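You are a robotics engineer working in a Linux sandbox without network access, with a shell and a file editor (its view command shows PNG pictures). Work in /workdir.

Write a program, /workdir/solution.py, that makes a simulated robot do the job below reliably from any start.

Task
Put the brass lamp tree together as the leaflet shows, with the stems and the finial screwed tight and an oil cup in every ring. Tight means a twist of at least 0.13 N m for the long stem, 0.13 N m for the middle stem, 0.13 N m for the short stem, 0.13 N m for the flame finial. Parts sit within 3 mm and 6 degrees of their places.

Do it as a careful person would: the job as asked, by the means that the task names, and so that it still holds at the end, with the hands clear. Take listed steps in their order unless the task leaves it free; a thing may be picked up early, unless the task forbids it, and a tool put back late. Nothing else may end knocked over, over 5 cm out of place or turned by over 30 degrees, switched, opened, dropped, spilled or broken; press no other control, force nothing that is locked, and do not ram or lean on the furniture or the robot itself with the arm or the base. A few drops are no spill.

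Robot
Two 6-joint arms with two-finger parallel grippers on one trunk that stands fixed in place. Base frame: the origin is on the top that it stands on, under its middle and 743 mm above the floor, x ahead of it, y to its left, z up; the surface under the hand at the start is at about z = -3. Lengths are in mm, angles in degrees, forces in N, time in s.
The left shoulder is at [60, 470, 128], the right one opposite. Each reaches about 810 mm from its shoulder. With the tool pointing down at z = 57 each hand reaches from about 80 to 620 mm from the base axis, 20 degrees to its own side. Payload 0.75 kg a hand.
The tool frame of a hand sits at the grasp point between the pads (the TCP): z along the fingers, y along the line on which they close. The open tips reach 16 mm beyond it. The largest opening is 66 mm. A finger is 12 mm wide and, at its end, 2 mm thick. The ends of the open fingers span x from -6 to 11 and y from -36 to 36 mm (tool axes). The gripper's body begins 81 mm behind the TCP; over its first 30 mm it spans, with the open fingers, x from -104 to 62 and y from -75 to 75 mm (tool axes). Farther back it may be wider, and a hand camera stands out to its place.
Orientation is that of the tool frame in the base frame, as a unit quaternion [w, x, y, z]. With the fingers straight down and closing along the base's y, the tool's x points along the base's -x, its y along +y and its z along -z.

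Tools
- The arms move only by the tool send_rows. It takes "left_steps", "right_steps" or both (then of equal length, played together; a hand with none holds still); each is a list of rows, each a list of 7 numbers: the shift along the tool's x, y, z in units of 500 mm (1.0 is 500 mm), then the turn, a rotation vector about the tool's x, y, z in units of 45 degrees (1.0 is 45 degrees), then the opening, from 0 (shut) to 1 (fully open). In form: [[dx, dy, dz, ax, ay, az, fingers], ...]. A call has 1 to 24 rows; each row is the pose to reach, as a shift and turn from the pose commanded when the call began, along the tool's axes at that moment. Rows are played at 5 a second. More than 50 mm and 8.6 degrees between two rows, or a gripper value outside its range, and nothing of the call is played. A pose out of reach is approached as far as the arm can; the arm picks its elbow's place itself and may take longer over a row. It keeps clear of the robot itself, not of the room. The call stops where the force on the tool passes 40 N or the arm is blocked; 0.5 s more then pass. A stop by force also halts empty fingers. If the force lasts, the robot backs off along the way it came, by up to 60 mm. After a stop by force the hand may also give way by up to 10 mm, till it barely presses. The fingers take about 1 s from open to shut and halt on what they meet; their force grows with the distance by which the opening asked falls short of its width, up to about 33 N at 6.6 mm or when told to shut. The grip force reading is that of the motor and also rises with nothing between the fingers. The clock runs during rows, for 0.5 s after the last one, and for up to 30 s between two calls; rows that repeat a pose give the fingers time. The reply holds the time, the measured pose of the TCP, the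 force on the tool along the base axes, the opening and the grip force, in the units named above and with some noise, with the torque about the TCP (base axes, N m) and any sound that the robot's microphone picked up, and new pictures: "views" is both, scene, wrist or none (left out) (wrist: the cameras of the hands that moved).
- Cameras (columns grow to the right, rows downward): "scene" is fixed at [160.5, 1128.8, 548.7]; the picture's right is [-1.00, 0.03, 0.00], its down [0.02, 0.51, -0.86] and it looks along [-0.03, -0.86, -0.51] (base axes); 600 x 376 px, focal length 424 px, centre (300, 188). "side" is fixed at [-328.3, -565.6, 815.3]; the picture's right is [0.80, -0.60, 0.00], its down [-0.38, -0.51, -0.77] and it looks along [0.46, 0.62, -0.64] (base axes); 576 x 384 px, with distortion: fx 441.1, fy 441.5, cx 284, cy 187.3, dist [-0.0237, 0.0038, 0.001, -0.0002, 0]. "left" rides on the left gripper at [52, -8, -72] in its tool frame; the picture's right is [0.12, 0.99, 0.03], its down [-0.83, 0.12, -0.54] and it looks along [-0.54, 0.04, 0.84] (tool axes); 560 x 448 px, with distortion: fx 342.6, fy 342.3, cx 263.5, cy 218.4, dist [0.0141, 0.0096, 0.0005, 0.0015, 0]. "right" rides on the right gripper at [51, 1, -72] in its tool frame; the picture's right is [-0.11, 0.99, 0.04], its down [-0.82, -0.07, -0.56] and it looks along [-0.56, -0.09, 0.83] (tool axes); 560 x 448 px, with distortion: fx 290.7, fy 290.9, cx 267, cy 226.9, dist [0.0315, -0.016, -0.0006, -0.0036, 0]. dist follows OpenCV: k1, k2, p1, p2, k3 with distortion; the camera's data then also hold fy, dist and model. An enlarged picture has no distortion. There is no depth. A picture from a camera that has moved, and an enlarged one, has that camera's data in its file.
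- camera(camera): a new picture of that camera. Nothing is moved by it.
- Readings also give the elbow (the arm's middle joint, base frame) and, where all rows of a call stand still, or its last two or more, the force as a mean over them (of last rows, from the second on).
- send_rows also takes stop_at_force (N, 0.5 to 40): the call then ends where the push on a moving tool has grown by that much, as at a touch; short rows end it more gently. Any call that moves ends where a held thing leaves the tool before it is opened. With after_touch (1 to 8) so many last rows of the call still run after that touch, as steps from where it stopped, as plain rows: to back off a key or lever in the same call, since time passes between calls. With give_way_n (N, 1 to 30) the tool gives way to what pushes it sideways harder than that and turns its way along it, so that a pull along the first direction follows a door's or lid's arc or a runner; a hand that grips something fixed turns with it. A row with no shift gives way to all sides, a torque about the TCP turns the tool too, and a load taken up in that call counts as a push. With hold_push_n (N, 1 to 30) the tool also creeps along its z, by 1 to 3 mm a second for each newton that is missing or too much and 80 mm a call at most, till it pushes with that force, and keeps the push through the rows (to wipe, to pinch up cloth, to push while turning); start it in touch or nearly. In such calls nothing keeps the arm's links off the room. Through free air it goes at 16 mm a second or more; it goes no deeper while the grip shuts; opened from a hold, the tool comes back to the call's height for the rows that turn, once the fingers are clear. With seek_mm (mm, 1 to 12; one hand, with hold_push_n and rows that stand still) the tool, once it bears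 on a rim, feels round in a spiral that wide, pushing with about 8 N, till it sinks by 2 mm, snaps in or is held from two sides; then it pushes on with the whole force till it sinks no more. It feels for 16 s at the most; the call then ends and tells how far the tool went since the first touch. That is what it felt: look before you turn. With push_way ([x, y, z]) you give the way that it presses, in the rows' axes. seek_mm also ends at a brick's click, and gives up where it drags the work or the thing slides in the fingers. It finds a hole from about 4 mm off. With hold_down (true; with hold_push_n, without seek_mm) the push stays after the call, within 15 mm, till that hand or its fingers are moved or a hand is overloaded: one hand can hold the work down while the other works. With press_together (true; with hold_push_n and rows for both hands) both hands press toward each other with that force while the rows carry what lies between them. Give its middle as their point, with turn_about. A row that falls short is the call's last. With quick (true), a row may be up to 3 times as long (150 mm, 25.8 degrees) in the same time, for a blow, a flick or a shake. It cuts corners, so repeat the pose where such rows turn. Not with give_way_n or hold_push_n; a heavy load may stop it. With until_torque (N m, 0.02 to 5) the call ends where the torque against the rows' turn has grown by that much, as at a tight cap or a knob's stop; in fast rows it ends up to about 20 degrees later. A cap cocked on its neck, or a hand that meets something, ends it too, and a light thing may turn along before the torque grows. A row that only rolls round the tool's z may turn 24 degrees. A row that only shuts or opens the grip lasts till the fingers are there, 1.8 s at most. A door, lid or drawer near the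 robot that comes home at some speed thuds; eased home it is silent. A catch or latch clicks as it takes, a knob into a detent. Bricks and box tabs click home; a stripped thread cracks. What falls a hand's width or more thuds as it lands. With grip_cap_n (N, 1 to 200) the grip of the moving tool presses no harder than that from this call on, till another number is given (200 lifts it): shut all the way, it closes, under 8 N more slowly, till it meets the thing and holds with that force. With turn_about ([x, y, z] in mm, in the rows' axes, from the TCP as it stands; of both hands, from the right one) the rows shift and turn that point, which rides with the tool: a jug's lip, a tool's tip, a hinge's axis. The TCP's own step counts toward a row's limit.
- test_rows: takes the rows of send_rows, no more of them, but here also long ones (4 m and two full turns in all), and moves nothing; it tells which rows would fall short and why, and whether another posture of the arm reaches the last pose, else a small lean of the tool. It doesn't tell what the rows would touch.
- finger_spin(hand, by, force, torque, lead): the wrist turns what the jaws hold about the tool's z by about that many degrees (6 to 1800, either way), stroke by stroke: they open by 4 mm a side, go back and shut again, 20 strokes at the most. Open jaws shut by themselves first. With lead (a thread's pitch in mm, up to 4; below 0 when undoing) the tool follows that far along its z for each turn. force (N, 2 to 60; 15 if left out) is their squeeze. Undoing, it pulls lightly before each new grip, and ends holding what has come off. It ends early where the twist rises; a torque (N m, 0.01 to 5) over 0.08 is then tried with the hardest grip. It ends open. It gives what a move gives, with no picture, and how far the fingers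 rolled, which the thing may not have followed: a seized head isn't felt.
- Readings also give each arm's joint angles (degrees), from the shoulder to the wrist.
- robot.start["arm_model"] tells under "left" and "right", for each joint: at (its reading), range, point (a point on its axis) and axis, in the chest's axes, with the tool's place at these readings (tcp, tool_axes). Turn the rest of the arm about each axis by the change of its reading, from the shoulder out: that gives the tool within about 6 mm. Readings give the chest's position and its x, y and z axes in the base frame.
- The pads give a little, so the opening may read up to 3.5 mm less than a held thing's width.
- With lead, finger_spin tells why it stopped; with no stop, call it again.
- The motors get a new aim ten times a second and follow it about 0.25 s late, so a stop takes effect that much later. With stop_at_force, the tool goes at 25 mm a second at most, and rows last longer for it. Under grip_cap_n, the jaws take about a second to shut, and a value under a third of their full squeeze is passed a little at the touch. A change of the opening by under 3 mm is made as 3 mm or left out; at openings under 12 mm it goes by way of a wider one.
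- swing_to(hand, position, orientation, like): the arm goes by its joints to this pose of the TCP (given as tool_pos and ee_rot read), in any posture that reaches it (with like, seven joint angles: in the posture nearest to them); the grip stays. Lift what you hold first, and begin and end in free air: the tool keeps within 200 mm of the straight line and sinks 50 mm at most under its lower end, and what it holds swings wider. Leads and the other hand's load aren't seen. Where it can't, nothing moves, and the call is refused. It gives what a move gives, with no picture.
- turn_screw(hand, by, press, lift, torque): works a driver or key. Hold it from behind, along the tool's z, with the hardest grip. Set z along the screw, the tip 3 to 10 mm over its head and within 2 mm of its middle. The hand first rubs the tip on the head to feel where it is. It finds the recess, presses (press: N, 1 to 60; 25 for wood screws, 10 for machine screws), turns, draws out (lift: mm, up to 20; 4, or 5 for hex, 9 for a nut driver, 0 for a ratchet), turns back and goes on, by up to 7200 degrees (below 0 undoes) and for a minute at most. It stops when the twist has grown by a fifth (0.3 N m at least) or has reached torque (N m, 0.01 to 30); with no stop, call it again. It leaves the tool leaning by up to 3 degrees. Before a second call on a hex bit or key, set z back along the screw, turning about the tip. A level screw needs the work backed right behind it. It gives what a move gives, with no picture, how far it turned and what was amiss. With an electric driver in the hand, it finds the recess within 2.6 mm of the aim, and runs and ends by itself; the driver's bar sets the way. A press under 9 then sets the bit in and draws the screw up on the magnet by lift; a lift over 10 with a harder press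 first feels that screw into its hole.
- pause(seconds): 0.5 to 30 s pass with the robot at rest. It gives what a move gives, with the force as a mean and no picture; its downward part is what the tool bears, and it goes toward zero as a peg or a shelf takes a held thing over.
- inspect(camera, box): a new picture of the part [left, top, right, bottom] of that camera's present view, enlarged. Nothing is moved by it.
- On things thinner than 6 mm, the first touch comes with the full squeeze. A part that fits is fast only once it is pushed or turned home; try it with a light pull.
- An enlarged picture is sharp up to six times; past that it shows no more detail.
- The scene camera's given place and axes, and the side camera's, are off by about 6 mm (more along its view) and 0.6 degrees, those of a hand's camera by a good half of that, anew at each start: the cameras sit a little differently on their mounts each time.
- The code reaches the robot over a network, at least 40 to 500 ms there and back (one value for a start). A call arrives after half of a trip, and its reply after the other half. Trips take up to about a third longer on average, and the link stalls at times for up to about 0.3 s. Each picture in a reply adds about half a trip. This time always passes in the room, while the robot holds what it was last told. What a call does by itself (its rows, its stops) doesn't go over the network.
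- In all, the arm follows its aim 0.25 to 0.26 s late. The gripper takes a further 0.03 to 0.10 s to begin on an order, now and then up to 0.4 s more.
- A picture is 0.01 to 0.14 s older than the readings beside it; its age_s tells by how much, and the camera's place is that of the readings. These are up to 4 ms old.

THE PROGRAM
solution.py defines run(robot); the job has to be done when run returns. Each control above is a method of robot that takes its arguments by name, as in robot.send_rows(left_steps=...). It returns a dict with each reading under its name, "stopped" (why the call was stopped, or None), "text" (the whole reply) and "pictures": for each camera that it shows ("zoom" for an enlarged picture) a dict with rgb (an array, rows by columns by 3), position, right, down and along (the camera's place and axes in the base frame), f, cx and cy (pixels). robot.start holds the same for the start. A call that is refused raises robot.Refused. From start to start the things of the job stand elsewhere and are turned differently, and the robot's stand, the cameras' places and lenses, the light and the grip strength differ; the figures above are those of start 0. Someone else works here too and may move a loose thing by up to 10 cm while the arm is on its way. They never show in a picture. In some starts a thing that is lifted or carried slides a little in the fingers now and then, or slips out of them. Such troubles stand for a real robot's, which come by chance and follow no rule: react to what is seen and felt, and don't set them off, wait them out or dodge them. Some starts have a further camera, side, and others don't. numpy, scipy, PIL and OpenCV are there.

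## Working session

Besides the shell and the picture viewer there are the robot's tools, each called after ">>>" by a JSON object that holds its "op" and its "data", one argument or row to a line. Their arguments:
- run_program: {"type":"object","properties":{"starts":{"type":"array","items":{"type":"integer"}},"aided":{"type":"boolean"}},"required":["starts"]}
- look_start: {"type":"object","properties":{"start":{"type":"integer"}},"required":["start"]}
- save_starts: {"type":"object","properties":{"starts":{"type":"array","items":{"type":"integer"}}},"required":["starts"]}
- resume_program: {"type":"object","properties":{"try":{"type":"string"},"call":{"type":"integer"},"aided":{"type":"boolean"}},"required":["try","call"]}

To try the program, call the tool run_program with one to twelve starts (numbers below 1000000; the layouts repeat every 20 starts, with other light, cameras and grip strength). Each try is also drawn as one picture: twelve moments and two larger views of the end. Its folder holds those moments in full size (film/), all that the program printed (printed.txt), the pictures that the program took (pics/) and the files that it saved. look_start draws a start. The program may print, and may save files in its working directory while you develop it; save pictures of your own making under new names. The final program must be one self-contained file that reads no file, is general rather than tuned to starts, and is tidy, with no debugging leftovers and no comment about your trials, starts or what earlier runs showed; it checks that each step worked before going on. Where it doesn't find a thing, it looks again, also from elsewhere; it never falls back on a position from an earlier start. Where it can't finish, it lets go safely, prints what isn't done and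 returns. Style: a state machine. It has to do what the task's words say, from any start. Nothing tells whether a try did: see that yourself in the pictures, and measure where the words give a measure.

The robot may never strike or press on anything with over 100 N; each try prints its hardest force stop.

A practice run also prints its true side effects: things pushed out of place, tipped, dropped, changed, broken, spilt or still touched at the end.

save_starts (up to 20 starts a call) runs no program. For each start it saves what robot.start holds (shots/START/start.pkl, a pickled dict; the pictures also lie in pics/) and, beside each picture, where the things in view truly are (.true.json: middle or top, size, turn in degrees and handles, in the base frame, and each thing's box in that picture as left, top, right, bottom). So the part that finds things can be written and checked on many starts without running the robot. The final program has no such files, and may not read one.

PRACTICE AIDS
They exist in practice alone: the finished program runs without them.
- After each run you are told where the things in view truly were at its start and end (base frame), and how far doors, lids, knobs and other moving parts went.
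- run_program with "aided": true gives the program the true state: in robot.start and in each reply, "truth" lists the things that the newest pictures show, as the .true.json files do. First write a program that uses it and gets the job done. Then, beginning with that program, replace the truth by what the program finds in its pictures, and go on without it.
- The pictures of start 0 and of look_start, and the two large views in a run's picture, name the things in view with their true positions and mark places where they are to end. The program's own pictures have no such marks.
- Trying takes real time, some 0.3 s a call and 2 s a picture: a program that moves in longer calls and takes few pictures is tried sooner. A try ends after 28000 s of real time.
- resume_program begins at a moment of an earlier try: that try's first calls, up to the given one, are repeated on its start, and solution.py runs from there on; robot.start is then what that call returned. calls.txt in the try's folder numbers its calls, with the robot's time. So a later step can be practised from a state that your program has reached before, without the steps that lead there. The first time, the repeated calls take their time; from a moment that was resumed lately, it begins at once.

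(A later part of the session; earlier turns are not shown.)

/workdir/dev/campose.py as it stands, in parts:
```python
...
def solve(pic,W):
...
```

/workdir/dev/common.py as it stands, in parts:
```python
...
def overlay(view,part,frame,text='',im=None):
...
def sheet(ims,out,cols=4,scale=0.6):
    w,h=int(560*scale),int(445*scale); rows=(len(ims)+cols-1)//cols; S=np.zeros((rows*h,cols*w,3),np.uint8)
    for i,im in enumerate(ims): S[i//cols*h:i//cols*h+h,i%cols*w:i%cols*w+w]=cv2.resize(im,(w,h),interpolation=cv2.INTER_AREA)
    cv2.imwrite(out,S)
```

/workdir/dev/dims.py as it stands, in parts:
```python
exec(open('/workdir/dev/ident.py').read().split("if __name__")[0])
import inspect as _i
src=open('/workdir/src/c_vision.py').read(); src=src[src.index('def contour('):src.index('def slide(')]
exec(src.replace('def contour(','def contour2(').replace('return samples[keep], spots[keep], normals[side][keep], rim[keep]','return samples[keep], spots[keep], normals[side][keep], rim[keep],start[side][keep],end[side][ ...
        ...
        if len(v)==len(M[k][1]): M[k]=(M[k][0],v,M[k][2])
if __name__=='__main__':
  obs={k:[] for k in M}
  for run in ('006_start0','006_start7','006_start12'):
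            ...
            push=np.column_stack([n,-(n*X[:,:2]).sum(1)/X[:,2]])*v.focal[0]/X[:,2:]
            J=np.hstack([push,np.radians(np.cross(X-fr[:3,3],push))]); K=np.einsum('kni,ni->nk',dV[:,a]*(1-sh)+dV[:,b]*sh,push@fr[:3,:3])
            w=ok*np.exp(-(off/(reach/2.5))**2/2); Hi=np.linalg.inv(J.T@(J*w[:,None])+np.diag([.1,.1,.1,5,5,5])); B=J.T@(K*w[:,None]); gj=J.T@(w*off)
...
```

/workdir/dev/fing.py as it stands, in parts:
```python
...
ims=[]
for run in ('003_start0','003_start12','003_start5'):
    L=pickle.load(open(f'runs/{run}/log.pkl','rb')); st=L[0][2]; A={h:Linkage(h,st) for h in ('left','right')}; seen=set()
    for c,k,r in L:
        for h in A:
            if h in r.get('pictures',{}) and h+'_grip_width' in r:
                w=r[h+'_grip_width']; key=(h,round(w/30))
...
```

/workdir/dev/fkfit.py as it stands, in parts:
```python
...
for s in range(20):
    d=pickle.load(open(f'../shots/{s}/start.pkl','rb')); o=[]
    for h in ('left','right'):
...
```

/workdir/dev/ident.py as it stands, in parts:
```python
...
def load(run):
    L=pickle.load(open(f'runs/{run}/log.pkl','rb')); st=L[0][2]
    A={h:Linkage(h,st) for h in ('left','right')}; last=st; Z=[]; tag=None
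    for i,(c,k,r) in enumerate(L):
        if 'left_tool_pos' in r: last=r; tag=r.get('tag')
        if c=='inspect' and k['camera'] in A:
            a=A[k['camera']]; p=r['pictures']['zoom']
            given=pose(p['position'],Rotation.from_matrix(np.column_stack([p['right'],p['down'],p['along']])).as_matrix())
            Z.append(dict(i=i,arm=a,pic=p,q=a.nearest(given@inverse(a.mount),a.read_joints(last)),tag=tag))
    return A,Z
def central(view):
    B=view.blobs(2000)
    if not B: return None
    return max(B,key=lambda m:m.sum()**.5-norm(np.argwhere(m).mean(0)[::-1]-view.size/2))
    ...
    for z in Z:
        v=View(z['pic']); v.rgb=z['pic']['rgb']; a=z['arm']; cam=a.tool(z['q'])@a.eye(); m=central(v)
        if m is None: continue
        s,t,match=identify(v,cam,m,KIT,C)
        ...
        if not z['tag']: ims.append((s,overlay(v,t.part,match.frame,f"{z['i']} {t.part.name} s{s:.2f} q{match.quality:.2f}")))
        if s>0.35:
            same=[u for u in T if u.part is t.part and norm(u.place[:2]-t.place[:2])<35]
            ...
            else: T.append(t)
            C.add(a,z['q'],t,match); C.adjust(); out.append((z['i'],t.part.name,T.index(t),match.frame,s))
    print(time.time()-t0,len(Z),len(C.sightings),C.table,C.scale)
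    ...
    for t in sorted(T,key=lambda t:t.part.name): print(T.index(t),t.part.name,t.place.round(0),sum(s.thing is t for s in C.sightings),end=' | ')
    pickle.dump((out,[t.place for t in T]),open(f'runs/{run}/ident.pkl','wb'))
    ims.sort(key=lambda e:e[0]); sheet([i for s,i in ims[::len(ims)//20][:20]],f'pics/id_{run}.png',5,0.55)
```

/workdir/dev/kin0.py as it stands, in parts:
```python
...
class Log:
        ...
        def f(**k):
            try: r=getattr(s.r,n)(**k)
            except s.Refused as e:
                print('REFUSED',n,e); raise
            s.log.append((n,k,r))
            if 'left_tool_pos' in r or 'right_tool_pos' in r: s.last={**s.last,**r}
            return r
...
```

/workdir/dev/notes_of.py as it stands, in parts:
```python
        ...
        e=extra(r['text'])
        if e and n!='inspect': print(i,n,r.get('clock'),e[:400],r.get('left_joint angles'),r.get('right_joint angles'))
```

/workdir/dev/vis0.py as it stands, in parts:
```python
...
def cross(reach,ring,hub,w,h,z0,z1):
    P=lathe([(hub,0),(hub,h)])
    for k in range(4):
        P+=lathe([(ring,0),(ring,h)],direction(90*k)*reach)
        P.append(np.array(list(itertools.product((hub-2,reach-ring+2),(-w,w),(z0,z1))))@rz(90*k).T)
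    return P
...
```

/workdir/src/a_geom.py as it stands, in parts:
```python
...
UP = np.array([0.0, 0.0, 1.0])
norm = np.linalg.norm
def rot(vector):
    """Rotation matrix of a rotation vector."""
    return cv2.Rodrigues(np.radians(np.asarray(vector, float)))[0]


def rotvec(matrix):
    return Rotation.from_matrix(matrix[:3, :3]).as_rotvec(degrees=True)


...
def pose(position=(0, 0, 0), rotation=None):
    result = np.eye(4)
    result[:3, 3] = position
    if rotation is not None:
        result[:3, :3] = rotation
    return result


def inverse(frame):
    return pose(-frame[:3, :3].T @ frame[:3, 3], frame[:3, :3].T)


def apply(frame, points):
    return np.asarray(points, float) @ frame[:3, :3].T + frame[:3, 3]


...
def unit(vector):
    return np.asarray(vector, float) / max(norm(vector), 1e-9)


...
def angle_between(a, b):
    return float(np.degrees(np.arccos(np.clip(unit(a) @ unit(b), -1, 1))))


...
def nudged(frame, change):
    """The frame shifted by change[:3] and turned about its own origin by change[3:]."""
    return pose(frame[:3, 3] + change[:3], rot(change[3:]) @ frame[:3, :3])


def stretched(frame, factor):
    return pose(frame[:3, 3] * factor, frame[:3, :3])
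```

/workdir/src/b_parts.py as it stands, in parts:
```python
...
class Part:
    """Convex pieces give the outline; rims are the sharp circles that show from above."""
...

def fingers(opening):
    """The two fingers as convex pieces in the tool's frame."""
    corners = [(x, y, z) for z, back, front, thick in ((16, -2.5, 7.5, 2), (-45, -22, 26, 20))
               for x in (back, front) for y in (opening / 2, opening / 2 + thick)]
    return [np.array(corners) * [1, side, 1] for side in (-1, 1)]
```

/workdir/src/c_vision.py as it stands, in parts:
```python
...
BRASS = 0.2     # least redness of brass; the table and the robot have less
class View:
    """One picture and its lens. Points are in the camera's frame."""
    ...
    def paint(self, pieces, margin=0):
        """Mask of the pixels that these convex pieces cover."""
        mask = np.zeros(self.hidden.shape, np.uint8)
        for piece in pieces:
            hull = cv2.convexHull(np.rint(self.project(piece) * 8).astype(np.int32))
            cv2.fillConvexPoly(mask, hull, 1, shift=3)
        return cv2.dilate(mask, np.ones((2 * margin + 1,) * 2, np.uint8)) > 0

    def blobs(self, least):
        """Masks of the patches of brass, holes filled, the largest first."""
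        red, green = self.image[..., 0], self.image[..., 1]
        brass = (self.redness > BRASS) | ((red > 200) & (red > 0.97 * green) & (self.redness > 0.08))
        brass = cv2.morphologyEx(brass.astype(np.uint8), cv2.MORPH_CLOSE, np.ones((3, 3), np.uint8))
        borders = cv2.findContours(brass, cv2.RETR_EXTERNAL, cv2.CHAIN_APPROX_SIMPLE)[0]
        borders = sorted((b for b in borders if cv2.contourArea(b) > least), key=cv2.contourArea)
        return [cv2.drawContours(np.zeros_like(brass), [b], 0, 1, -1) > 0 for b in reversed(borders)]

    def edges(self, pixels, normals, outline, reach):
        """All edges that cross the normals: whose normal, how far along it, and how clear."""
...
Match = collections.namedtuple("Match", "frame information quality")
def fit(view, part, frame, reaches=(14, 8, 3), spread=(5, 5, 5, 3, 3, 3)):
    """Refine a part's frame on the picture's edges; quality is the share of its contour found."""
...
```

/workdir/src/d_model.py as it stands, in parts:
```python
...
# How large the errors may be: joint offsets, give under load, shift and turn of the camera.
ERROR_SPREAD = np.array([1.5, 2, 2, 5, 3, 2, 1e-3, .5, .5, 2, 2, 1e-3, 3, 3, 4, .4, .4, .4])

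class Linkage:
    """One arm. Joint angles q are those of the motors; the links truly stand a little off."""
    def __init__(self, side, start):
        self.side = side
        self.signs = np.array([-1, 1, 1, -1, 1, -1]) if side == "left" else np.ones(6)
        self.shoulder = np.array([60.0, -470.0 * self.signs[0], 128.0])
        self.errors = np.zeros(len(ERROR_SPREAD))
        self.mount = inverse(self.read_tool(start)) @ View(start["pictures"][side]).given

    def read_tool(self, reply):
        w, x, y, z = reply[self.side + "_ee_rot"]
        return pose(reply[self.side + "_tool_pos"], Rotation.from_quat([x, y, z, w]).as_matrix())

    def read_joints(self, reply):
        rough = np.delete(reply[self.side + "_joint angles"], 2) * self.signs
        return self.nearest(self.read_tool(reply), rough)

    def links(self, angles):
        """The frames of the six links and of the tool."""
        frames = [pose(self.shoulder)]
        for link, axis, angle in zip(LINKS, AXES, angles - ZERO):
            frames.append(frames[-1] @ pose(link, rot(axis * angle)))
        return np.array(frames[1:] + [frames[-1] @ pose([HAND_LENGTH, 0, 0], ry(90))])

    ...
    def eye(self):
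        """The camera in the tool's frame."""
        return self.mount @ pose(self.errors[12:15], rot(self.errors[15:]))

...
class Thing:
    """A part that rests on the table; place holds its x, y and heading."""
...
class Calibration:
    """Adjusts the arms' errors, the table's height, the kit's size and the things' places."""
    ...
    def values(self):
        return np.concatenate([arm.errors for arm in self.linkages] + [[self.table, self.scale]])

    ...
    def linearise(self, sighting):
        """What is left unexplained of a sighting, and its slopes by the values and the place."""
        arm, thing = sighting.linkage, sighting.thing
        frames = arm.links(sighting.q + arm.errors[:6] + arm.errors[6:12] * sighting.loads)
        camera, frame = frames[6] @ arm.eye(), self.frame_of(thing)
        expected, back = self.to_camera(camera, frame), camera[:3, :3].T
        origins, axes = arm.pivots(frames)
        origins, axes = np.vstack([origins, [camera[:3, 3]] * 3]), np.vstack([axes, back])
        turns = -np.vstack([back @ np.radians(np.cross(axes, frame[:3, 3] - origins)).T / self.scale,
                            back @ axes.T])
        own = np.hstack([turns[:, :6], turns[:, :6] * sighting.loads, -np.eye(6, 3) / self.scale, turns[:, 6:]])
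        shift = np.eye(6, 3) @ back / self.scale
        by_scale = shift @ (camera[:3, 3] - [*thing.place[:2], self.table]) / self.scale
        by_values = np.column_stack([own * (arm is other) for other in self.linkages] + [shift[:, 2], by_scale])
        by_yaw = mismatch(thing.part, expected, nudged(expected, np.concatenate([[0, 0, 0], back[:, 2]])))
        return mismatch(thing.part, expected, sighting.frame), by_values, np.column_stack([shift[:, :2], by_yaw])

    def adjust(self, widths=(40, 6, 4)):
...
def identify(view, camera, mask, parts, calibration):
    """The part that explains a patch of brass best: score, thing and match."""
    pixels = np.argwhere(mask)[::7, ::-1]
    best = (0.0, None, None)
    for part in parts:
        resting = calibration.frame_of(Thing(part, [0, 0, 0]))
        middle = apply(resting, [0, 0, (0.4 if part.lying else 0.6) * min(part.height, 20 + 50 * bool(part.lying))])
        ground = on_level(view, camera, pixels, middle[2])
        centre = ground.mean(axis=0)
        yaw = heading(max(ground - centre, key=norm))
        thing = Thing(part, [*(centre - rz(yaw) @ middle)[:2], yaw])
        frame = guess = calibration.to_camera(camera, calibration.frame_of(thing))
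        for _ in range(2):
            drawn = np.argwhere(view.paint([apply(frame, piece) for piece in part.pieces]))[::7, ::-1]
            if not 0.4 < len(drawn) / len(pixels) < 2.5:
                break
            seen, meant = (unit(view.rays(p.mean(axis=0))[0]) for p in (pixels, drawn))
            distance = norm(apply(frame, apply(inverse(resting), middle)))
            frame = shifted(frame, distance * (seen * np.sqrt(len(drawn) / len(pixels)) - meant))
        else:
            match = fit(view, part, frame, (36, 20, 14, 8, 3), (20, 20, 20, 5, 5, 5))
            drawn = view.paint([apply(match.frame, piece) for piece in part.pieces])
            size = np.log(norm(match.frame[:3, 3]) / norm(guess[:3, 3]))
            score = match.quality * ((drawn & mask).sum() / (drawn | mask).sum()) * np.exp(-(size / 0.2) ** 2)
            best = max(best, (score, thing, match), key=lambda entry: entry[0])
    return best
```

View /workdir/pics/f.png

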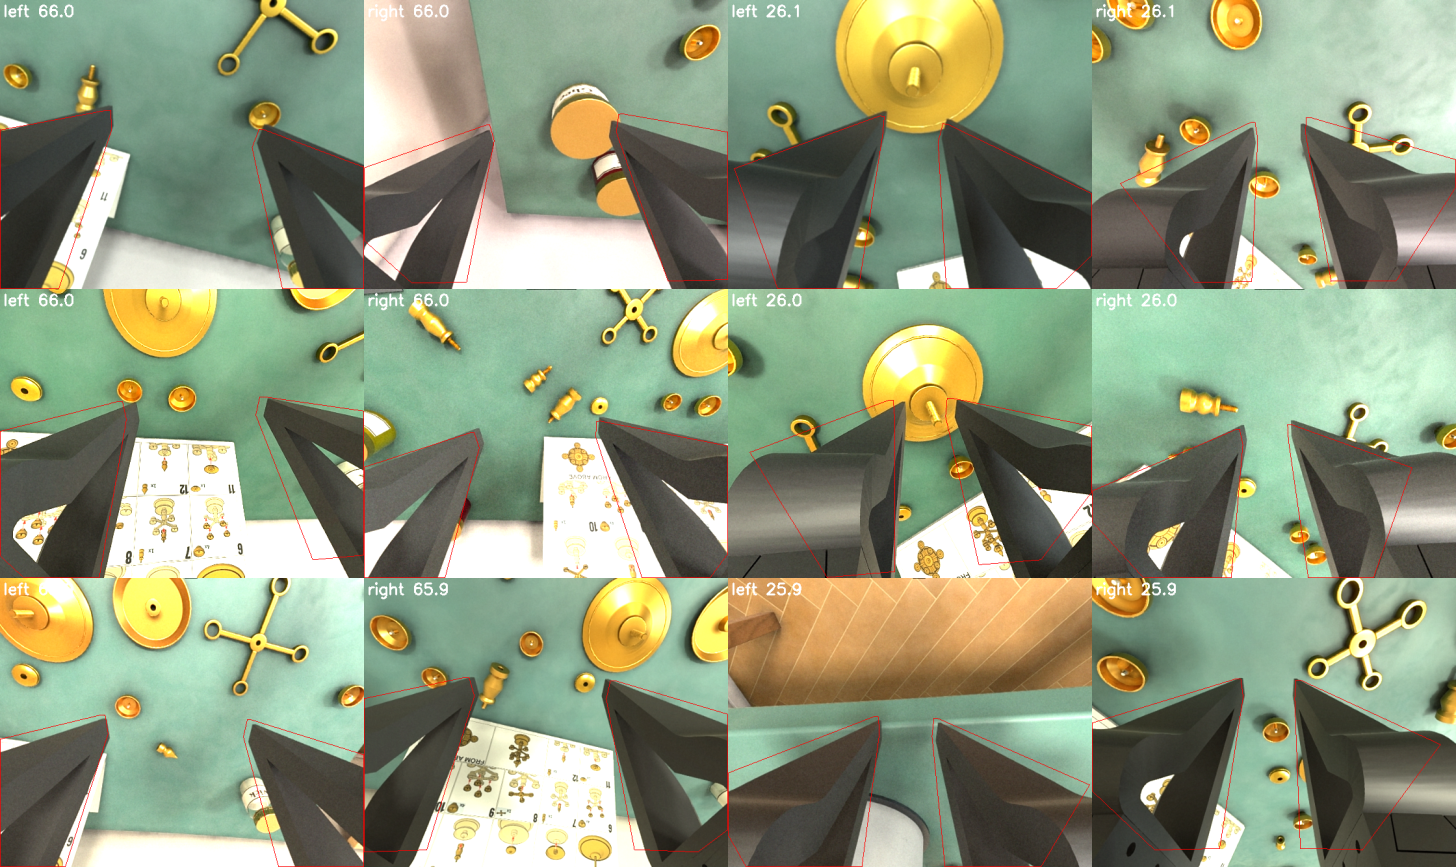

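```bash
cd /workdir && cat > dev/fing2.py <<'EOF'
exec(open('/workdir/dev/dims.py').read().split("if __name__=='__main__':\n  obs")[0])
def fg(p,w):
    zt,b0,f0,i0,o0,b1,f1,i1,o1=p
    c=np.array([(x,w/2+y,z) for z,b,f,i,o in ((zt,b0,f0,i0,o0),(-35,b1,f1,i1,o1)) for x in (b,f) for y in (i,o)])
    return Part('f',[c*[1,s,1] for s in (-1,1)],[],0)
O=[]
def add(st,r,h):
    a=Linkage(h,st); v=View(r['pictures'][h]); v.rgb=r['pictures'][h]['rgb']; w=r[h+'_grip_width']
    box=np.array(list(itertools.product((-14,20),(-w/2-12,w/2+12),(-10,30)))); v.hidden=~v.paint([apply(inverse(a.mount),box)])
    O.append([v,inverse(a.mount),w,inverse(a.mount),0])
for s in range(20):
    st=pickle.load(open(f'shots/{s}/start.pkl','rb'))
    for h in ('left','right'): add(st,st,h)
    a=Linkage('left',st); q=np.delete(st['left_joint angles'],2)*a.signs
    if s<4: print(st['chest position'],a.links(q)[6,:3,3]-st['left_tool_pos'],a.read_joints(st)-q)
for run in ('003_start0','003_start12','003_start5'):
    L=pickle.load(open(f'runs/{run}/log.pkl','rb')); seen=set()
    for c,k,r in L:
        for h in ('left','right'):
            if h in r.get('pictures',{}) and 8<r.get(h+'_grip_width',66)<60 and (h,round(r[h+'_grip_width']/8)) not in seen: seen.add((h,round(r[h+'_grip_width']/8))); add(L[0][2],r,h)
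print(len(O),sorted({round(o[2]) for o in O}))
p=np.array([16,-2.5,7.5,0,2,-18,23,0,16.]); p0=p.copy()
for rnd in range(3):
  for o in O: m=fit(o[0],fg(p,o[2]),o[3],(24,12,5,3),(3,3,4,.3,.3,.3)); o[1]=m.frame; o[4]=m.quality
  for reach in (8,5,4,3,3):
    H=np.eye(9)*1.; g=1.*(p0-p); keep=[]
    for o in O:
        v,fr,w=o[:3]; part=fg(p,w); V=np.vstack(part.pieces); dV=np.array([(np.vstack(fg(p+e*.01,w).pieces)-V)/.01 for e in np.eye(9)])
        X,uv,n,ol,a,b,sh=contour2(v,part,fr); r,off,ok=v.edges(uv,n,ol==1,reach); X,n,a,b,sh=X[r],n[r],a[r],b[r],sh[r]
        push=np.column_stack([n,-(n*X[:,:2]).sum(1)/X[:,2]])*v.focal[0]/X[:,2:]
        J=np.hstack([push,np.radians(np.cross(X-fr[:3,3],push))]); K=np.einsum('kni,ni->nk',dV[:,a]*(1-sh)+dV[:,b]*sh,push@fr[:3,:3])
        P=np.diag(1/np.array([2.5,2.5,3,.3,.3,.3])**2); d0=np.r_[fr[:3,3]-o[3][:3,3],rotvec(fr[:3,:3]@o[3][:3,:3].T)]
        ww=ok*np.exp(-(off/(reach/2.5))**2/2); Hi=np.linalg.inv(J.T@(J*ww[:,None])+P); B=J.T@(K*ww[:,None]); gj=J.T@(ww*off)-P@d0
        H+=K.T@(K*ww[:,None])-B.T@Hi@B; g+=K.T@(ww*off)-B.T@Hi@gj; keep.append((Hi,B,gj))
    d=np.linalg.solve(H,g); p+=d
    for o,(Hi,B,gj) in zip(O,keep): o[1]=nudged(o[1],Hi@(gj-B@d))
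  print(p,np.sqrt(np.diag(np.linalg.inv(H))))
D=np.array([np.r_[(o[3]@inverse(o[1]))[:3,3],rotvec(o[3]@inverse(o[1]))] for o in O]); print(np.array([o[4] for o in O])); print(D[:40].mean(0),D[:40].std(0)); print(D[[0,1,14,15,24,25]]); print(D[40:])
sheet([overlay(o[0],fg(p,o[2]),o[1])[100:380,100:450] for o in O[::4]],'pics/f.png',4,0.6)
EOF
python3 dev/fing2.py
```

```text
[-0.1, 0.0, 128.2] [-0.46 -0.18 -0.14] [-0.04  0.01 -0.04  0.14 -0.08 -0.15]
[-0.0, 0.1, 127.9] [-0.24 -0.02  0.19] [ 0.02  0.05 -0.03  0.02  0.02  0.07]
[-0.1, -0.0, 128.0] [ 0.17 -0.02  0.07] [-0.05 -0.03  0.06  0.07 -0.03  0.  ]
[-0.1, 0.2, 128.1] [-0.47  0.18 -0.04] [-0.04 -0.01  0.01  0.01 -0.15 -0.05]
58 [13, 26, 46, 66]
[ 16.02  -1.52   8.42  -0.18   1.52 -19.69  19.12   4.86  22.9 ] [0.42 0.31 0.3  0.07 0.11 0.38 0.32 0.1  0.43]
[ 15.75  -1.41   8.53  -0.2    1.51 -19.47  19.12   4.81  22.9 ] [0.42 0.31 0.3  0.07 0.1  0.38 0.32 0.1  0.43]
[ 15.74  -1.4    8.52  -0.2    1.52 -19.46  19.11   4.8   22.91] [0.42 0.31 0.3  0.07 0.11 0.38 0.32 0.1  0.43]
[0.94 0.96 0.99 0.99 0.98 0.97 0.98 0.99 0.87 0.97 0.99 0.94 0.97 0.96 0.99 0.98 0.99 0.97 0.96 0.99 0.99 0.96 0.96 0.96 0.97 0.97 0.99 0.96 0.95 0.96 0.97
 0.92 1.   0.99 0.95 0.96 0.92 0.95 0.96 0.94 0.96 0.97 0.98 0.93 0.94 0.96 0.99 0.97 0.97 0.86 0.97 0.99 0.98 0.99 0.99 0.98 0.99 0.97]
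[-0.1   0.04 -0.27 -0.06  0.   -0.02] [2.21 2.13 3.57 0.13 0.14 0.2 ]
[[-1.3   0.99  1.89 -0.05  0.03  0.16]
 [ 1.58 -3.27 -6.22 -0.04 -0.07 -0.17]
 [ 0.58  1.05 -1.26 -0.1   0.09 -0.15]
 [ 1.96 -1.88  0.06 -0.28  0.02 -0.03]
 [-5.74 -0.84 -4.35 -0.03  0.14 -0.01]
 [-1.97  1.92 -2.3   0.12 -0.03  0.11]]
[[-1.4   0.98  2.3  -0.03  0.1   0.11]
 [-1.44  1.12  2.21  0.05  0.13  0.01]
 [-1.02  0.86  5.14  0.14  0.02  0.09]
 [ 1.63 -3.17 -5.79  0.04 -0.09 -0.16]
 [ 1.52 -3.11 -6.02  0.07 -0.04 -0.02]
 [ 1.55 -3.4  -3.02  0.11  0.03 -0.05]
 [-5.67 -0.68 -4.23  0.09  0.12 -0.01]
 [-5.53 -0.58 -3.66  0.22  0.06 -0.06]
 [-5.04 -1.   -1.69  0.22 -0.12 -0.07]
 [-1.79  1.99 -2.13  0.16 -0.13  0.11]
 [-1.89  2.   -1.59  0.2  -0.1   0.09]
 [-2.07  1.77 -0.09  0.17 -0.05  0.01]
 [-1.74 -2.72  2.6   0.06  0.02 -0.43]
 [-1.6  -2.57  3.16  0.18 -0.07 -0.41]
 [-1.38 -2.56  4.63  0.21 -0.23 -0.2 ]
 [ 0.68  1.43 -7.41 -0.02 -0.15  0.33]
 [ 0.47  1.39 -6.59  0.09 -0.06  0.33]
 [ 0.07  0.85 -4.41  0.13  0.08  0.22]]
```

```bash
cd /workdir && python3 - <<'EOF'
s=open('src/b_parts.py').read()
a=s.index('def fingers(')
s=s[:a]+'''def fingers(opening):
    """The two fingers as convex pieces in the tool's frame."""
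    sections = ((15.8, (-1.4, 8.5), (-0.2, 1.5)), (-45, (-23, 21.2), (5.8, 27)))
    corners = np.array([(x, opening / 2 + y, z) for z, xs, ys in sections for x in xs for y in ys])
    return [corners * [1, side, 1] for side in (-1, 1)]


'''
open('src/b_parts.py','w').write(s)
s=open('src/d_model.py').read()
s=s.replace("3, 3, 4, .4, .4, .4])",".6, .6, .8, .4, .4, .4])")
s=s.replace('''        self.mount = inverse(self.read_tool(start)) @ View(start["pictures"][side]).given
''','''        self.given_mount = inverse(self.read_tool(start)) @ View(start["pictures"][side]).given
        self.mount, self.mount_quality = self.given_mount, 0.6

    def check_mount(self, view, opening):
        """Find where the camera truly sits from how the fingertips look in its picture."""
        tool = inverse(self.given_mount)
        tips = list(itertools.product((-14, 20), (-opening / 2 - 12, opening / 2 + 12), (-10, 30)))
        view.hidden = ~view.paint([apply(tool, tips)])
        match = fit(view, Part("fingers", fingers(opening), [], 0), tool, (30, 12, 5, 3), (3, 3, 4, .2, .2, .2))
        if match.quality > self.mount_quality:
            self.mount, self.mount_quality = inverse(match.frame), match.quality
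''')
s=s.replace("return self.mount @ pose(self.errors[12:15], rot(self.errors[15:]))","return pose(self.errors[12:15], rot(self.errors[15:])) @ self.mount")
s=s.replace("np.vstack([origins, [camera[:3, 3]] * 3]), np.vstack([axes, back])","np.vstack([origins, [frames[6, :3, 3]] * 3]), np.vstack([axes, frames[6, :3, :3].T])")
s=s.replace('''        own = np.hstack([turns[:, :6], turns[:, :6] * sighting.loads, -np.eye(6, 3) / self.scale, turns[:, 6:]])
        shift = np.eye(6, 3) @ back / self.scale
''','''        shift = np.eye(6, 3) @ back / self.scale
        own = np.hstack([turns[:, :6], turns[:, :6] * sighting.loads, -shift @ axes[6:].T, turns[:, 6:]])
''')
s=s.replace("drawn = view.paint([apply(match.frame, piece) for piece in part.pieces])","drawn = view.paint([apply(match.frame, piece) for piece in part.pieces]) & ~view.hidden")
s=s.replace("drawn = np.argwhere(view.paint([apply(frame, piece) for piece in part.pieces]))","drawn = np.argwhere(view.paint([apply(frame, piece) for piece in part.pieces]) & ~view.hidden)")
open('src/d_model.py','w').write(s)
s=open('src/c_vision.py').read()
s=s.replace("brass = (self.redness > BRASS) | ((red > 200) & (red > 0.97 * green) & (self.redness > 0.08))","brass = ((self.redness > BRASS) | ((red > 200) & (red > 0.93 * green))) & ~self.hidden")
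open('src/c_vision.py','w').write(s)
s=open('dev/ident.py').read()
s=s.replace("given@inverse(a.mount)","given@inverse(a.given_mount)").replace("last=st; Z=[]; tag=None\n","last=st; Z=[]; tag=None\n    for h in A: A[h].check_mount(View(st['pictures'][h]),66)\n")
s=s.replace("m=central(v)\n","v.hidden=v.paint([apply(inverse(a.eye()),p) for p in fingers(66)],int(v.focal[0]/150)); m=central(v)\n").replace("if s>0.35:","if s>0.55:").replace("out.append((z['i'],t.part.name,T.index(t),match.frame,s))","out.append((z['i'],t.part.name,T.index(t),match.frame,s)); INF.append(match.information)").replace("out=[]\n","out=[]; INF=[]\n").replace("[t.place for t in T])","[t.place for t in T],INF)").replace("ims[::len(ims)//20][:20]","ims[:20]")
open('dev/ident.py','w').write(s)
EOF
python3 dev/ident.py 006_start0 > /tmp/o0 & python3 dev/ident.py 006_start12 > /tmp/o1; wait; python3 dev/ident.py 006_start7 > /tmp/o2; cat /tmp/o0 /tmp/o1 /tmp/o2
```

```text
50.314932107925415 93 82 -1.8472015422911652 1.007111314313103
[ 0.75 -1.22  0.83 -3.81 -0.59 -1.62  0.    0.37 -0.2   1.54 -0.56  0.    0.15 -0.19 -0.51  0.31  0.23 -0.06]
[ 0.77  0.01 -0.18 -1.9   0.38  1.2   0.    0.07  0.44  0.37 -1.03  0.    0.34 -0.66  0.8  -0.02 -0.24  0.05]
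9 collar [  69. -118. -148.] 2 | 10 crown dish [ 132. -197. -140.] 4 | 13 finial [ 184. -265. -156.] 3 | 4 foot [236. 141. -79.] 3 | 15 foot [236. 141.  76.] 1 | 3 large cross [277. 471. 159.] 1 | 0 large cup [415. 509.   5.] 4 | 6 large cup [361. -60. -79.] 17 | 8 large cup [ 250. -223.   68.] 5 | 14 long stem [ 496. -172. -160.] 1 | 1 middle stem [464. 235. 170.] 3 | 5 small cross [ 234.  -25. -120.] 21 | 2 small cup [423. 138. 110.] 4 | 7 small cup [ 367. -179.   93.] 6 | 11 small cup [ 372. -306.   54.] 4 | 12 small cup [ 310. -292.   86.] 3 | 55.094350814819336 96 81 -3.0057091823811275 0.9333753741183594
[-1.36  2.   -1.56  4.57 -0.38  0.66  0.   -0.09  0.27 -0.41 -0.23 -0.   -0.86 -0.07  0.59  0.01 -0.02  0.03]
[-2.15  0.12  0.74  3.72  0.12  1.73  0.   -0.17 -0.63 -0.02  2.5   0.   -0.71 -0.62 -0.46 -0.21  1.03  0.07]
18 collar [385. -70. -69.] 4 | 14 crown dish [ 127. -215.  -49.] 16 | 3 drip dish [ 258.  322. -107.] 3 | 7 drip dish [291. 137. -83.] 1 | 1 finial [177. 611.  68.] 1 | 5 foot [294. 123. -66.] 1 | 11 foot [ 379. -561.  -87.] 1 | 0 large cross [338. 438. -66.] 3 | 2 large cup [ 341.  630. -111.] 2 | 4 large cup [134. 163. -92.] 3 | 6 large cup [412. 139. 144.] 17 | 19 large cup [   4. -146.  -15.] 2 | 17 long stem [ 346. -115.  -49.] 3 | 12 middle stem [ 190. -344.   33.] 3 | 16 short stem [ 325. -207.  120.] 4 | 9 small cross [ 232.  -15. -142.] 3 | 8 small cup [393.  68. 124.] 4 | 10 small cup [ 129.   67. -136.] 3 | 13 small cup [ 430. -342. -147.] 4 | 15 small cup [  58. -299.  -19.] 3 | 59.10555863380432 99 83 -4.047660238157804 0.9974379845073154
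[ 0.23  0.38 -0.15 -0.04 -0.06  3.05  0.   -0.09 -0.05  1.95  0.53  0.    0.58 -0.14 -1.55 -0.04  0.26  0.12]
[ 0.14 -0.15  0.7  -0.93 -0.87  1.83  0.   -0.12  0.2  -0.51 -1.38 -0.   -0.34  0.41  0.53 -0.04 -0.08  0.07]
11 collar [ 176. -196.  100.] 5 | 9 crown dish [ 299. -287.   51.] 6 | 2 drip dish [ 258.  294. -120.] 1 | 5 foot [272. 125. -63.] 4 | 1 large cross [460. 410.  -9.] 1 | 4 large cross [461. 408.  81.] 1 | 0 large cup [446. 631.  47.] 1 | 10 large cup [ 391. -343.   53.] 5 | 13 large cup [ 305. -166.  -77.] 18 | 15 large cup [ 103. -147.  130.] 2 | 6 long stem [ 376.   89. -111.] 18 | 8 middle stem [314. -77.   6.] 8 | 12 short stem [ 388. -209. -122.] 5 | 7 small cross [ 228.   -7. -160.] 4 | 3 small cup [424. 264. -16.] 2 | 14 small cup [  36. -293. -160.] 1 | 16 small cup [  24. -101.  -44.] 1 | 
```

View /workdir/pics/id_006_start7.png

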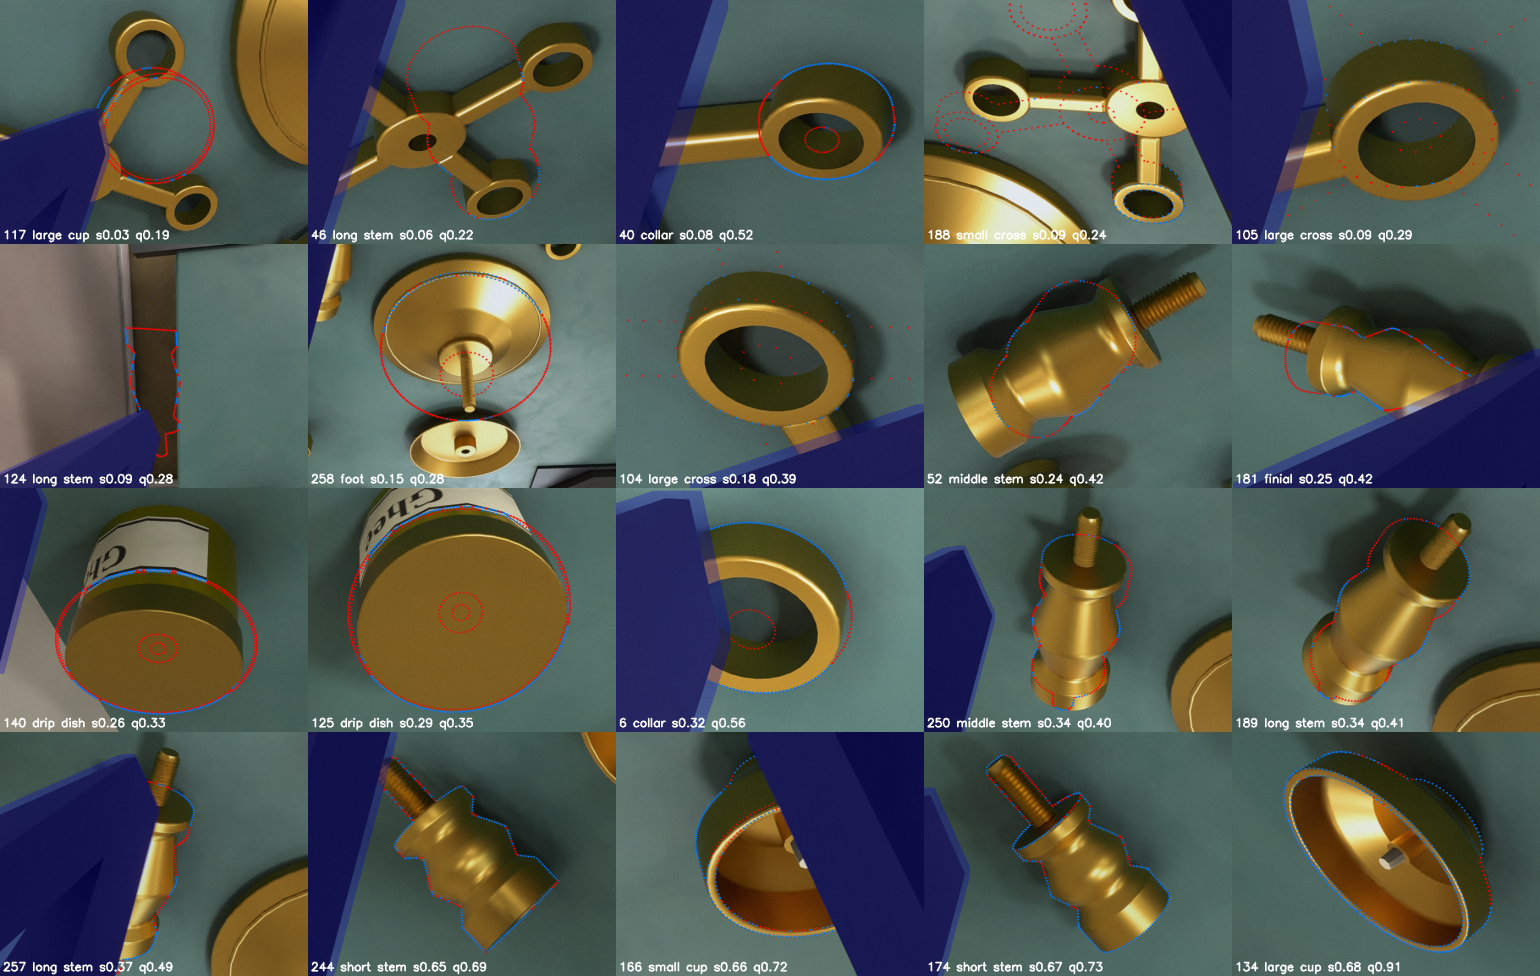

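```bash
cd /workdir && cat > dev/resid.py <<'EOF'
exec(open('/workdir/dev/ident.py').read().split("if __name__")[0])
BY={p.name:p for p in KIT}; R={}
for run,true in (('006_start0',.991),('006_start7',.979),('006_start12',.928)):
    A,Z=load(run); Z={z['i']:z for z in Z}; out,places,INF=pickle.load(open(f'runs/{run}/ident.pkl','rb'))
    C=Calibration(list(A.values())); T={}; tags=[]
    for (i,name,ti,fr,s),inf in zip(out,INF):
        if s<0.68: continue
        t=T.setdefault(ti,Thing(BY[name],places[ti])); z=Z[i]; C.add(z['arm'],z['q'],t,Match(fr,inf,s))
        if z['tag']: tags.append((z['tag'],C.sightings.pop()))
    C.adjust((100,40,10,4,4,4)); print(run,C.table,C.scale/true,[a.mount_quality for a in A.values()])
    for a in A.values(): print(a.errors)
    E=[]
    for s in C.sightings:
        l=C.linearise(s)[0]; cam=s.linkage.tool(s.q)@s.linkage.eye(); w=np.r_[cam[:3,:3]@l[:3],cam[:3,:3]@l[3:]]
        R.setdefault(s.thing.part.name,[]).append((100*w[2]/cam[2,3],angle_between(cam[:3,:3]@s.frame[:3,2],UP)))
        if sum(o.thing is s.thing for o in C.sightings)>2 and not s.thing.part.lying: u=unit(s.frame[:3,3]); E.append([norm(l[:3]-u*(u@l[:3])),u@l[:3],norm(l[3:])])
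    print('lateral, along, tilt: med',np.median(np.abs(E),0),'p90',np.percentile(np.abs(E),90,0))
    P={}
    for tag,s in tags:
        cam=s.linkage.tool(s.q)@s.linkage.eye(); l=C.linearise(s); u=unit(s.frame[:3,3]); J=l[1][:3,tag[0]+18*(s.linkage.side=='right')]; J=J-u*(u@J)
        P[s.linkage.side,tag]=J@l[0][:3]/(J@J)
    for h in A: print('backlash',h,np.array([P.get((h,(j,1)),np.nan)-P.get((h,(j,-1)),np.nan) for j in range(6)]))
for n,v in R.items(): print(n,len(v),np.median(v,0),np.std(v,0))
EOF
python3 dev/resid.py; python3 dev/dims.py | cut -c1-200
```

```text
006_start0 -2.5140234883262753 1.0250473393360293 [0.9416058394160582, 0.9562841530054642]
[ 0.94 -0.33 -0.16 -3.65 -0.27 -1.61  0.    0.    0.31  2.49  0.71  0.    0.67  0.02 -0.34  0.34  0.04 -0.06]
[ 0.69  0.3  -0.23 -1.95  0.32  1.24  0.   -0.08  0.36  0.33 -0.84  0.    0.32 -0.65  0.69 -0.01 -0.18  0.05]
lateral, along, tilt: med [0.5  4.72 0.31] p90 [ 1.33 11.39  0.84]
backlash left [ 0.    0.01  0.02 -0.04  0.    0.13]
backlash right [ 0.02  0.04 -0.04  0.07  0.   -0.06]
006_start7 -3.7178559661296897 1.016359848843658 [0.9793814432989694, 0.9888888888888892]
[ 0.31  0.29 -0.09 -0.06 -0.    3.03  0.   -0.06 -0.02  1.48  0.5   0.    0.58 -0.12 -1.28 -0.09  0.09  0.12]
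[ 0.17 -0.11  0.77 -0.94 -0.76  1.77  0.   -0.31  0.02 -1.33 -0.6  -0.   -0.27 -0.4   0.69 -0.29 -0.02  0.07]
lateral, along, tilt: med [0.74 4.33 0.28] p90 [ 1.35 13.87  0.64]
backlash left [-0.02  0.03  0.02 -0.02 -0.02 -0.06]
backlash right [ 0.01  0.03  0.03 -0.04 -0.   -0.12]
006_start12 -3.7944692323973817 1.0175001162945538 [0.9641025641025645, 0.9759036144578314]
[-1.03  1.66 -1.57  4.61 -0.11  0.83  0.    0.01  0.2   0.28  0.65 -0.   -0.38 -0.21 -0.01 -0.07  0.23  0.03]
[-2.19  0.71  0.04  3.48  0.02  1.72  0.   -0.34 -0.1  -0.49 -0.18  0.    0.23 -0.07 -0.04  0.03  0.58  0.07]
lateral, along, tilt: med [0.97 5.88 0.48] p90 [ 1.46 11.1   0.75]
backlash left [-0.02  0.03  0.    0.03 -0.03 -0.12]
backlash right [ 0.07 -0.14 -0.03 -0.01  0.01  0.09]
large cup 40 [1.8  0.37] [1.17 0.81]
middle stem 14 [-1.46 94.65] [0.77 0.36]
large cross 6 [-1.83  0.59] [0.42 0.26]
foot 10 [-1.88  0.26] [1.38 0.31]
small cup 31 [1.37 0.3 ] [1.04 0.3 ]
small cross 12 [-2.49  0.25] [1.05 0.12]
collar 11 [1.38 0.57] [0.53 0.32]
crown dish 14 [-5.2   0.42] [0.55 0.19]
finial 3 [-8.14 83.38] [1.3  0.65]
long stem 10 [-0.82 93.67] [1.1  0.52]
drip dish 4 [-3.72  0.52] [0.67 0.38]
short stem 7 [-1.52 96.55] [0.31 0.45]
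large cup [ 9.96  7.   14.   20.81 16.09 21.2  23.73 19.81] [0.99]
small cup [ 8.07  6.75 12.1  17.16 14.47 17.2  24.15 15.71] [0.97 0.97 0.96 0.95 0.98 0.96 0.97 0.94 0.92 0.94 0.98 0.96 0.91 0.97 0.95 0.84]
long stem [15.8   9.64 11.7  14.76 16.72 34.1  10.67 59.1  14.68 63.53 67.57  4.04 89.  ] [0.95 0.96 0.95 0.95 0.93 0.93 0.84]
middle stem [14.68  9.54 10.61 14.69 15.4  28.59  9.55 46.37 13.59 50.74 54.64  4.1  76.  ] [0.96 0.9  0.95 0.84 0.87 0.83 0.86 0.84 0.87]
short stem [13.83  9.61 10.35 14.09 13.59 22.69  8.88 32.54 12.61 36.1  40.28  4.13 62.  ] [0.88 0.85 0.84 0.79 0.74]
large cross [85.   14.58 10.92 14.57 10.73  4.5   3.68  0.87 10.26] [0.93 0.91 0.95 0.92]
small cross [53.   12.37  8.74 14.43 10.79  4.47  3.85  1.53  9.95] [0.88 0.9  0.91 0.87 0.85 0.88 0.8  0.8  0.84]
drip dish [47.   60.   14.94 58.59 11.76 15.06  4.67] [0.93 0.94 0.95]
crown dish [16.85 30.   10.16 28.49 11.76 10.25  4.76] [0.94 0.97 0.9  0.92 0.8  0.93 0.95 0.83 0.9  0.95]
collar [11.41 17.01  3.25 18.    7.66  7.64 17.04 11.06 10.8  14.36  4.41] [0.93 0.94 0.9  0.94 0.92 0.94 0.9  0.87]
finial [10.99  9.94  7.99 15.07  8.29 16.19 12.93 24.82 11.58 29.69  4.67 42.55  1.03 52.  ] [0.88 0.95 0.91 0.9 ]
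foot [70.    6.86 20.04 35.19  4.15 75.47] [0.8  0.98 0.84 0.88]
```

```bash
cd /workdir && cat > dev/resid.py <<'EOF'
exec(open('/workdir/dev/ident.py').read().split("if __name__")[0])
BY={p.name:p for p in KIT}; K={n:1. for n in BY}; D=[]
BY['short stem'].lying=96.4; BY['finial'].lying=83.4; BY['long stem'].lying=93.7; BY['middle stem'].lying=94.7
for run,true in (('006_start0',.991),('006_start7',.979),('006_start12',.928)):
    A,Z=load(run); Z={z['i']:z for z in Z}; out,places,INF=pickle.load(open(f'runs/{run}/ident.pkl','rb'))
    for z in Z.values(): z['pic']=None
    D.append((run,true,A,Z,out,places,INF,Calibration(list(A.values())),{}))
for it in range(8):
  R={}; last=it==7; sc=[]
  for run,true,A,Z,out,places,INF,C,T in D:
    C.sightings=[]
    for (i,name,ti,fr,s),inf in zip(out,INF):
        if s<0.7 or Z[i]['tag']: continue
        t=T.setdefault(ti,Thing(BY[name],places[ti])); z=Z[i]; C.add(z['arm'],z['q'],t,Match(stretched(fr,K[name]),inf,s))
    C.adjust((100,40,10,4,4) if it==0 else (6,4)); sc.append(C.scale/true)
    if last: print(run,C.table,C.scale/true); [print(a.errors) for a in A.values()]
    E=[]
    for s in C.sightings:
        l=C.linearise(s)[0]; cam=s.linkage.tool(s.q)@s.linkage.eye(); w=np.r_[cam[:3,:3]@l[:3],cam[:3,:3]@l[3:]]
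        R.setdefault(s.thing.part.name,[]).append((100*w[2]/cam[2,3],angle_between(cam[:3,:3]@s.frame[:3,2],UP)))
        if sum(o.thing is s.thing for o in C.sightings)>2 and not s.thing.part.lying: u=unit(s.frame[:3,3]); E.append([norm(l[:3]-u*(u@l[:3])),u@l[:3],norm(l[3:])])
    if last: print('lateral, along, tilt: med',np.median(np.abs(E),0),'p90',np.percentile(np.abs(E),90,0)); print([(t.part.name,t.place[:2].round(0).tolist()) for t in T.values() if t.part.count==1])
  for n,v in R.items():
    K[n]*=(1+np.median(v,0)[0]/100)*np.mean(sc)
    if last: print(n,round(K[n],4),len(v),np.median(v,0),np.std(v,0))
EOF
python3 dev/resid.py
```

```text
006_start0 -1.9886575525412287 0.9972290077379987
[ 1.16 -0.38  0.31 -3.6  -0.56 -1.55  0.    0.03  0.07  1.26 -0.18  0.   -0.14  0.01  0.02  0.23  0.02 -0.06]
[ 0.57  0.45 -0.43 -2.16  0.42  1.36  0.   -0.08  0.04  0.22  0.09 -0.    0.04 -0.05  0.23  0.08  0.05  0.05]
lateral, along, tilt: med [0.21 0.28 0.21] p90 [0.41 0.93 0.55]
[('middle stem', [466.0, 238.0]), ('large cross', [278.0, 472.0]), ('foot', [241.0, 143.0]), ('small cross', [239.0, -22.0]), ('collar', [72.0, -116.0]), ('crown dish', [138.0, -197.0]), ('finial', [188.0, -265.0]), ('long stem', [501.0, -172.0]), ('foot', [242.0, 143.0])]
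006_start7 -2.983306855868849 1.0036632432282608
[ 0.15 -0.11  0.16 -0.04 -0.19  2.72  0.    0.06  0.17  0.31  0.37  0.   -0.02 -0.12 -0.32 -0.08  0.02  0.11]
[ 0.45  0.13 -0.2  -1.01 -0.21  1.85  0.   -0.1   0.1   0.19  0.07 -0.    0.24 -0.02  0.2  -0.14 -0.1   0.07]
lateral, along, tilt: med [0.27 0.31 0.27] p90 [0.43 0.81 0.5 ]
[('large cross', [456.0, 410.0]), ('drip dish', [258.0, 296.0]), ('large cross', [456.0, 409.0]), ('foot', [270.0, 127.0]), ('long stem', [374.0, 91.0]), ('small cross', [228.0, -5.0]), ('middle stem', [314.0, -74.0]), ('crown dish', [300.0, -285.0]), ('collar', [176.0, -192.0]), ('short stem', [389.0, -206.0])]
006_start12 -2.142354437470777 0.9992322207760029
[-1.75  0.46 -0.12  4.71 -0.33  0.39  0.   -0.07 -0.12  0.37  0.17 -0.    0.19 -0.23 -0.03  0.01  0.18  0.02]
[-1.25  0.01  0.29  3.26  0.13  2.1   0.   -0.17 -0.06 -0.26 -0.38  0.    0.11  0.27  0.32  0.07  0.45  0.08]
lateral, along, tilt: med [0.27 0.42 0.28] p90 [0.5  0.82 0.5 ]
[('large cross', [332.0, 437.0]), ('finial', [172.0, 607.0]), ('drip dish', [253.0, 324.0]), ('foot', [288.0, 127.0]), ('small cross', [228.0, -14.0]), ('foot', [380.0, -557.0]), ('middle stem', [188.0, -344.0]), ('crown dish', [126.0, -215.0]), ('long stem', [342.0, -114.0]), ('short stem', [322.0, -205.0]), ('collar', [381.0, -67.0])]
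large cup 1.0389 39 [-0.    0.24] [0.67 0.76]
middle stem 0.9999 14 [-0.   94.65] [0.19 0.33]
large cross 0.9918 6 [-0.01  0.34] [0.15 0.13]
foot 0.9949 10 [-0.    0.28] [0.76 0.33]
small cup 1.0457 31 [-0.    0.21] [0.17 0.23]
small cross 0.9947 12 [-0.    0.16] [0.13 0.13]
collar 1.033 11 [-0.    0.47] [0.26 0.3 ]
crown dish 0.9707 13 [-0.    0.31] [0.21 0.15]
finial 0.9528 2 [-0.   83.84] [0.05 0.57]
long stem 0.9992 10 [-0.  93.6] [0.27 0.42]
drip dish 0.974 4 [-0.01  0.48] [0.15 0.17]
short stem 0.9936 6 [-0.   96.88] [0.13 0.34]
```

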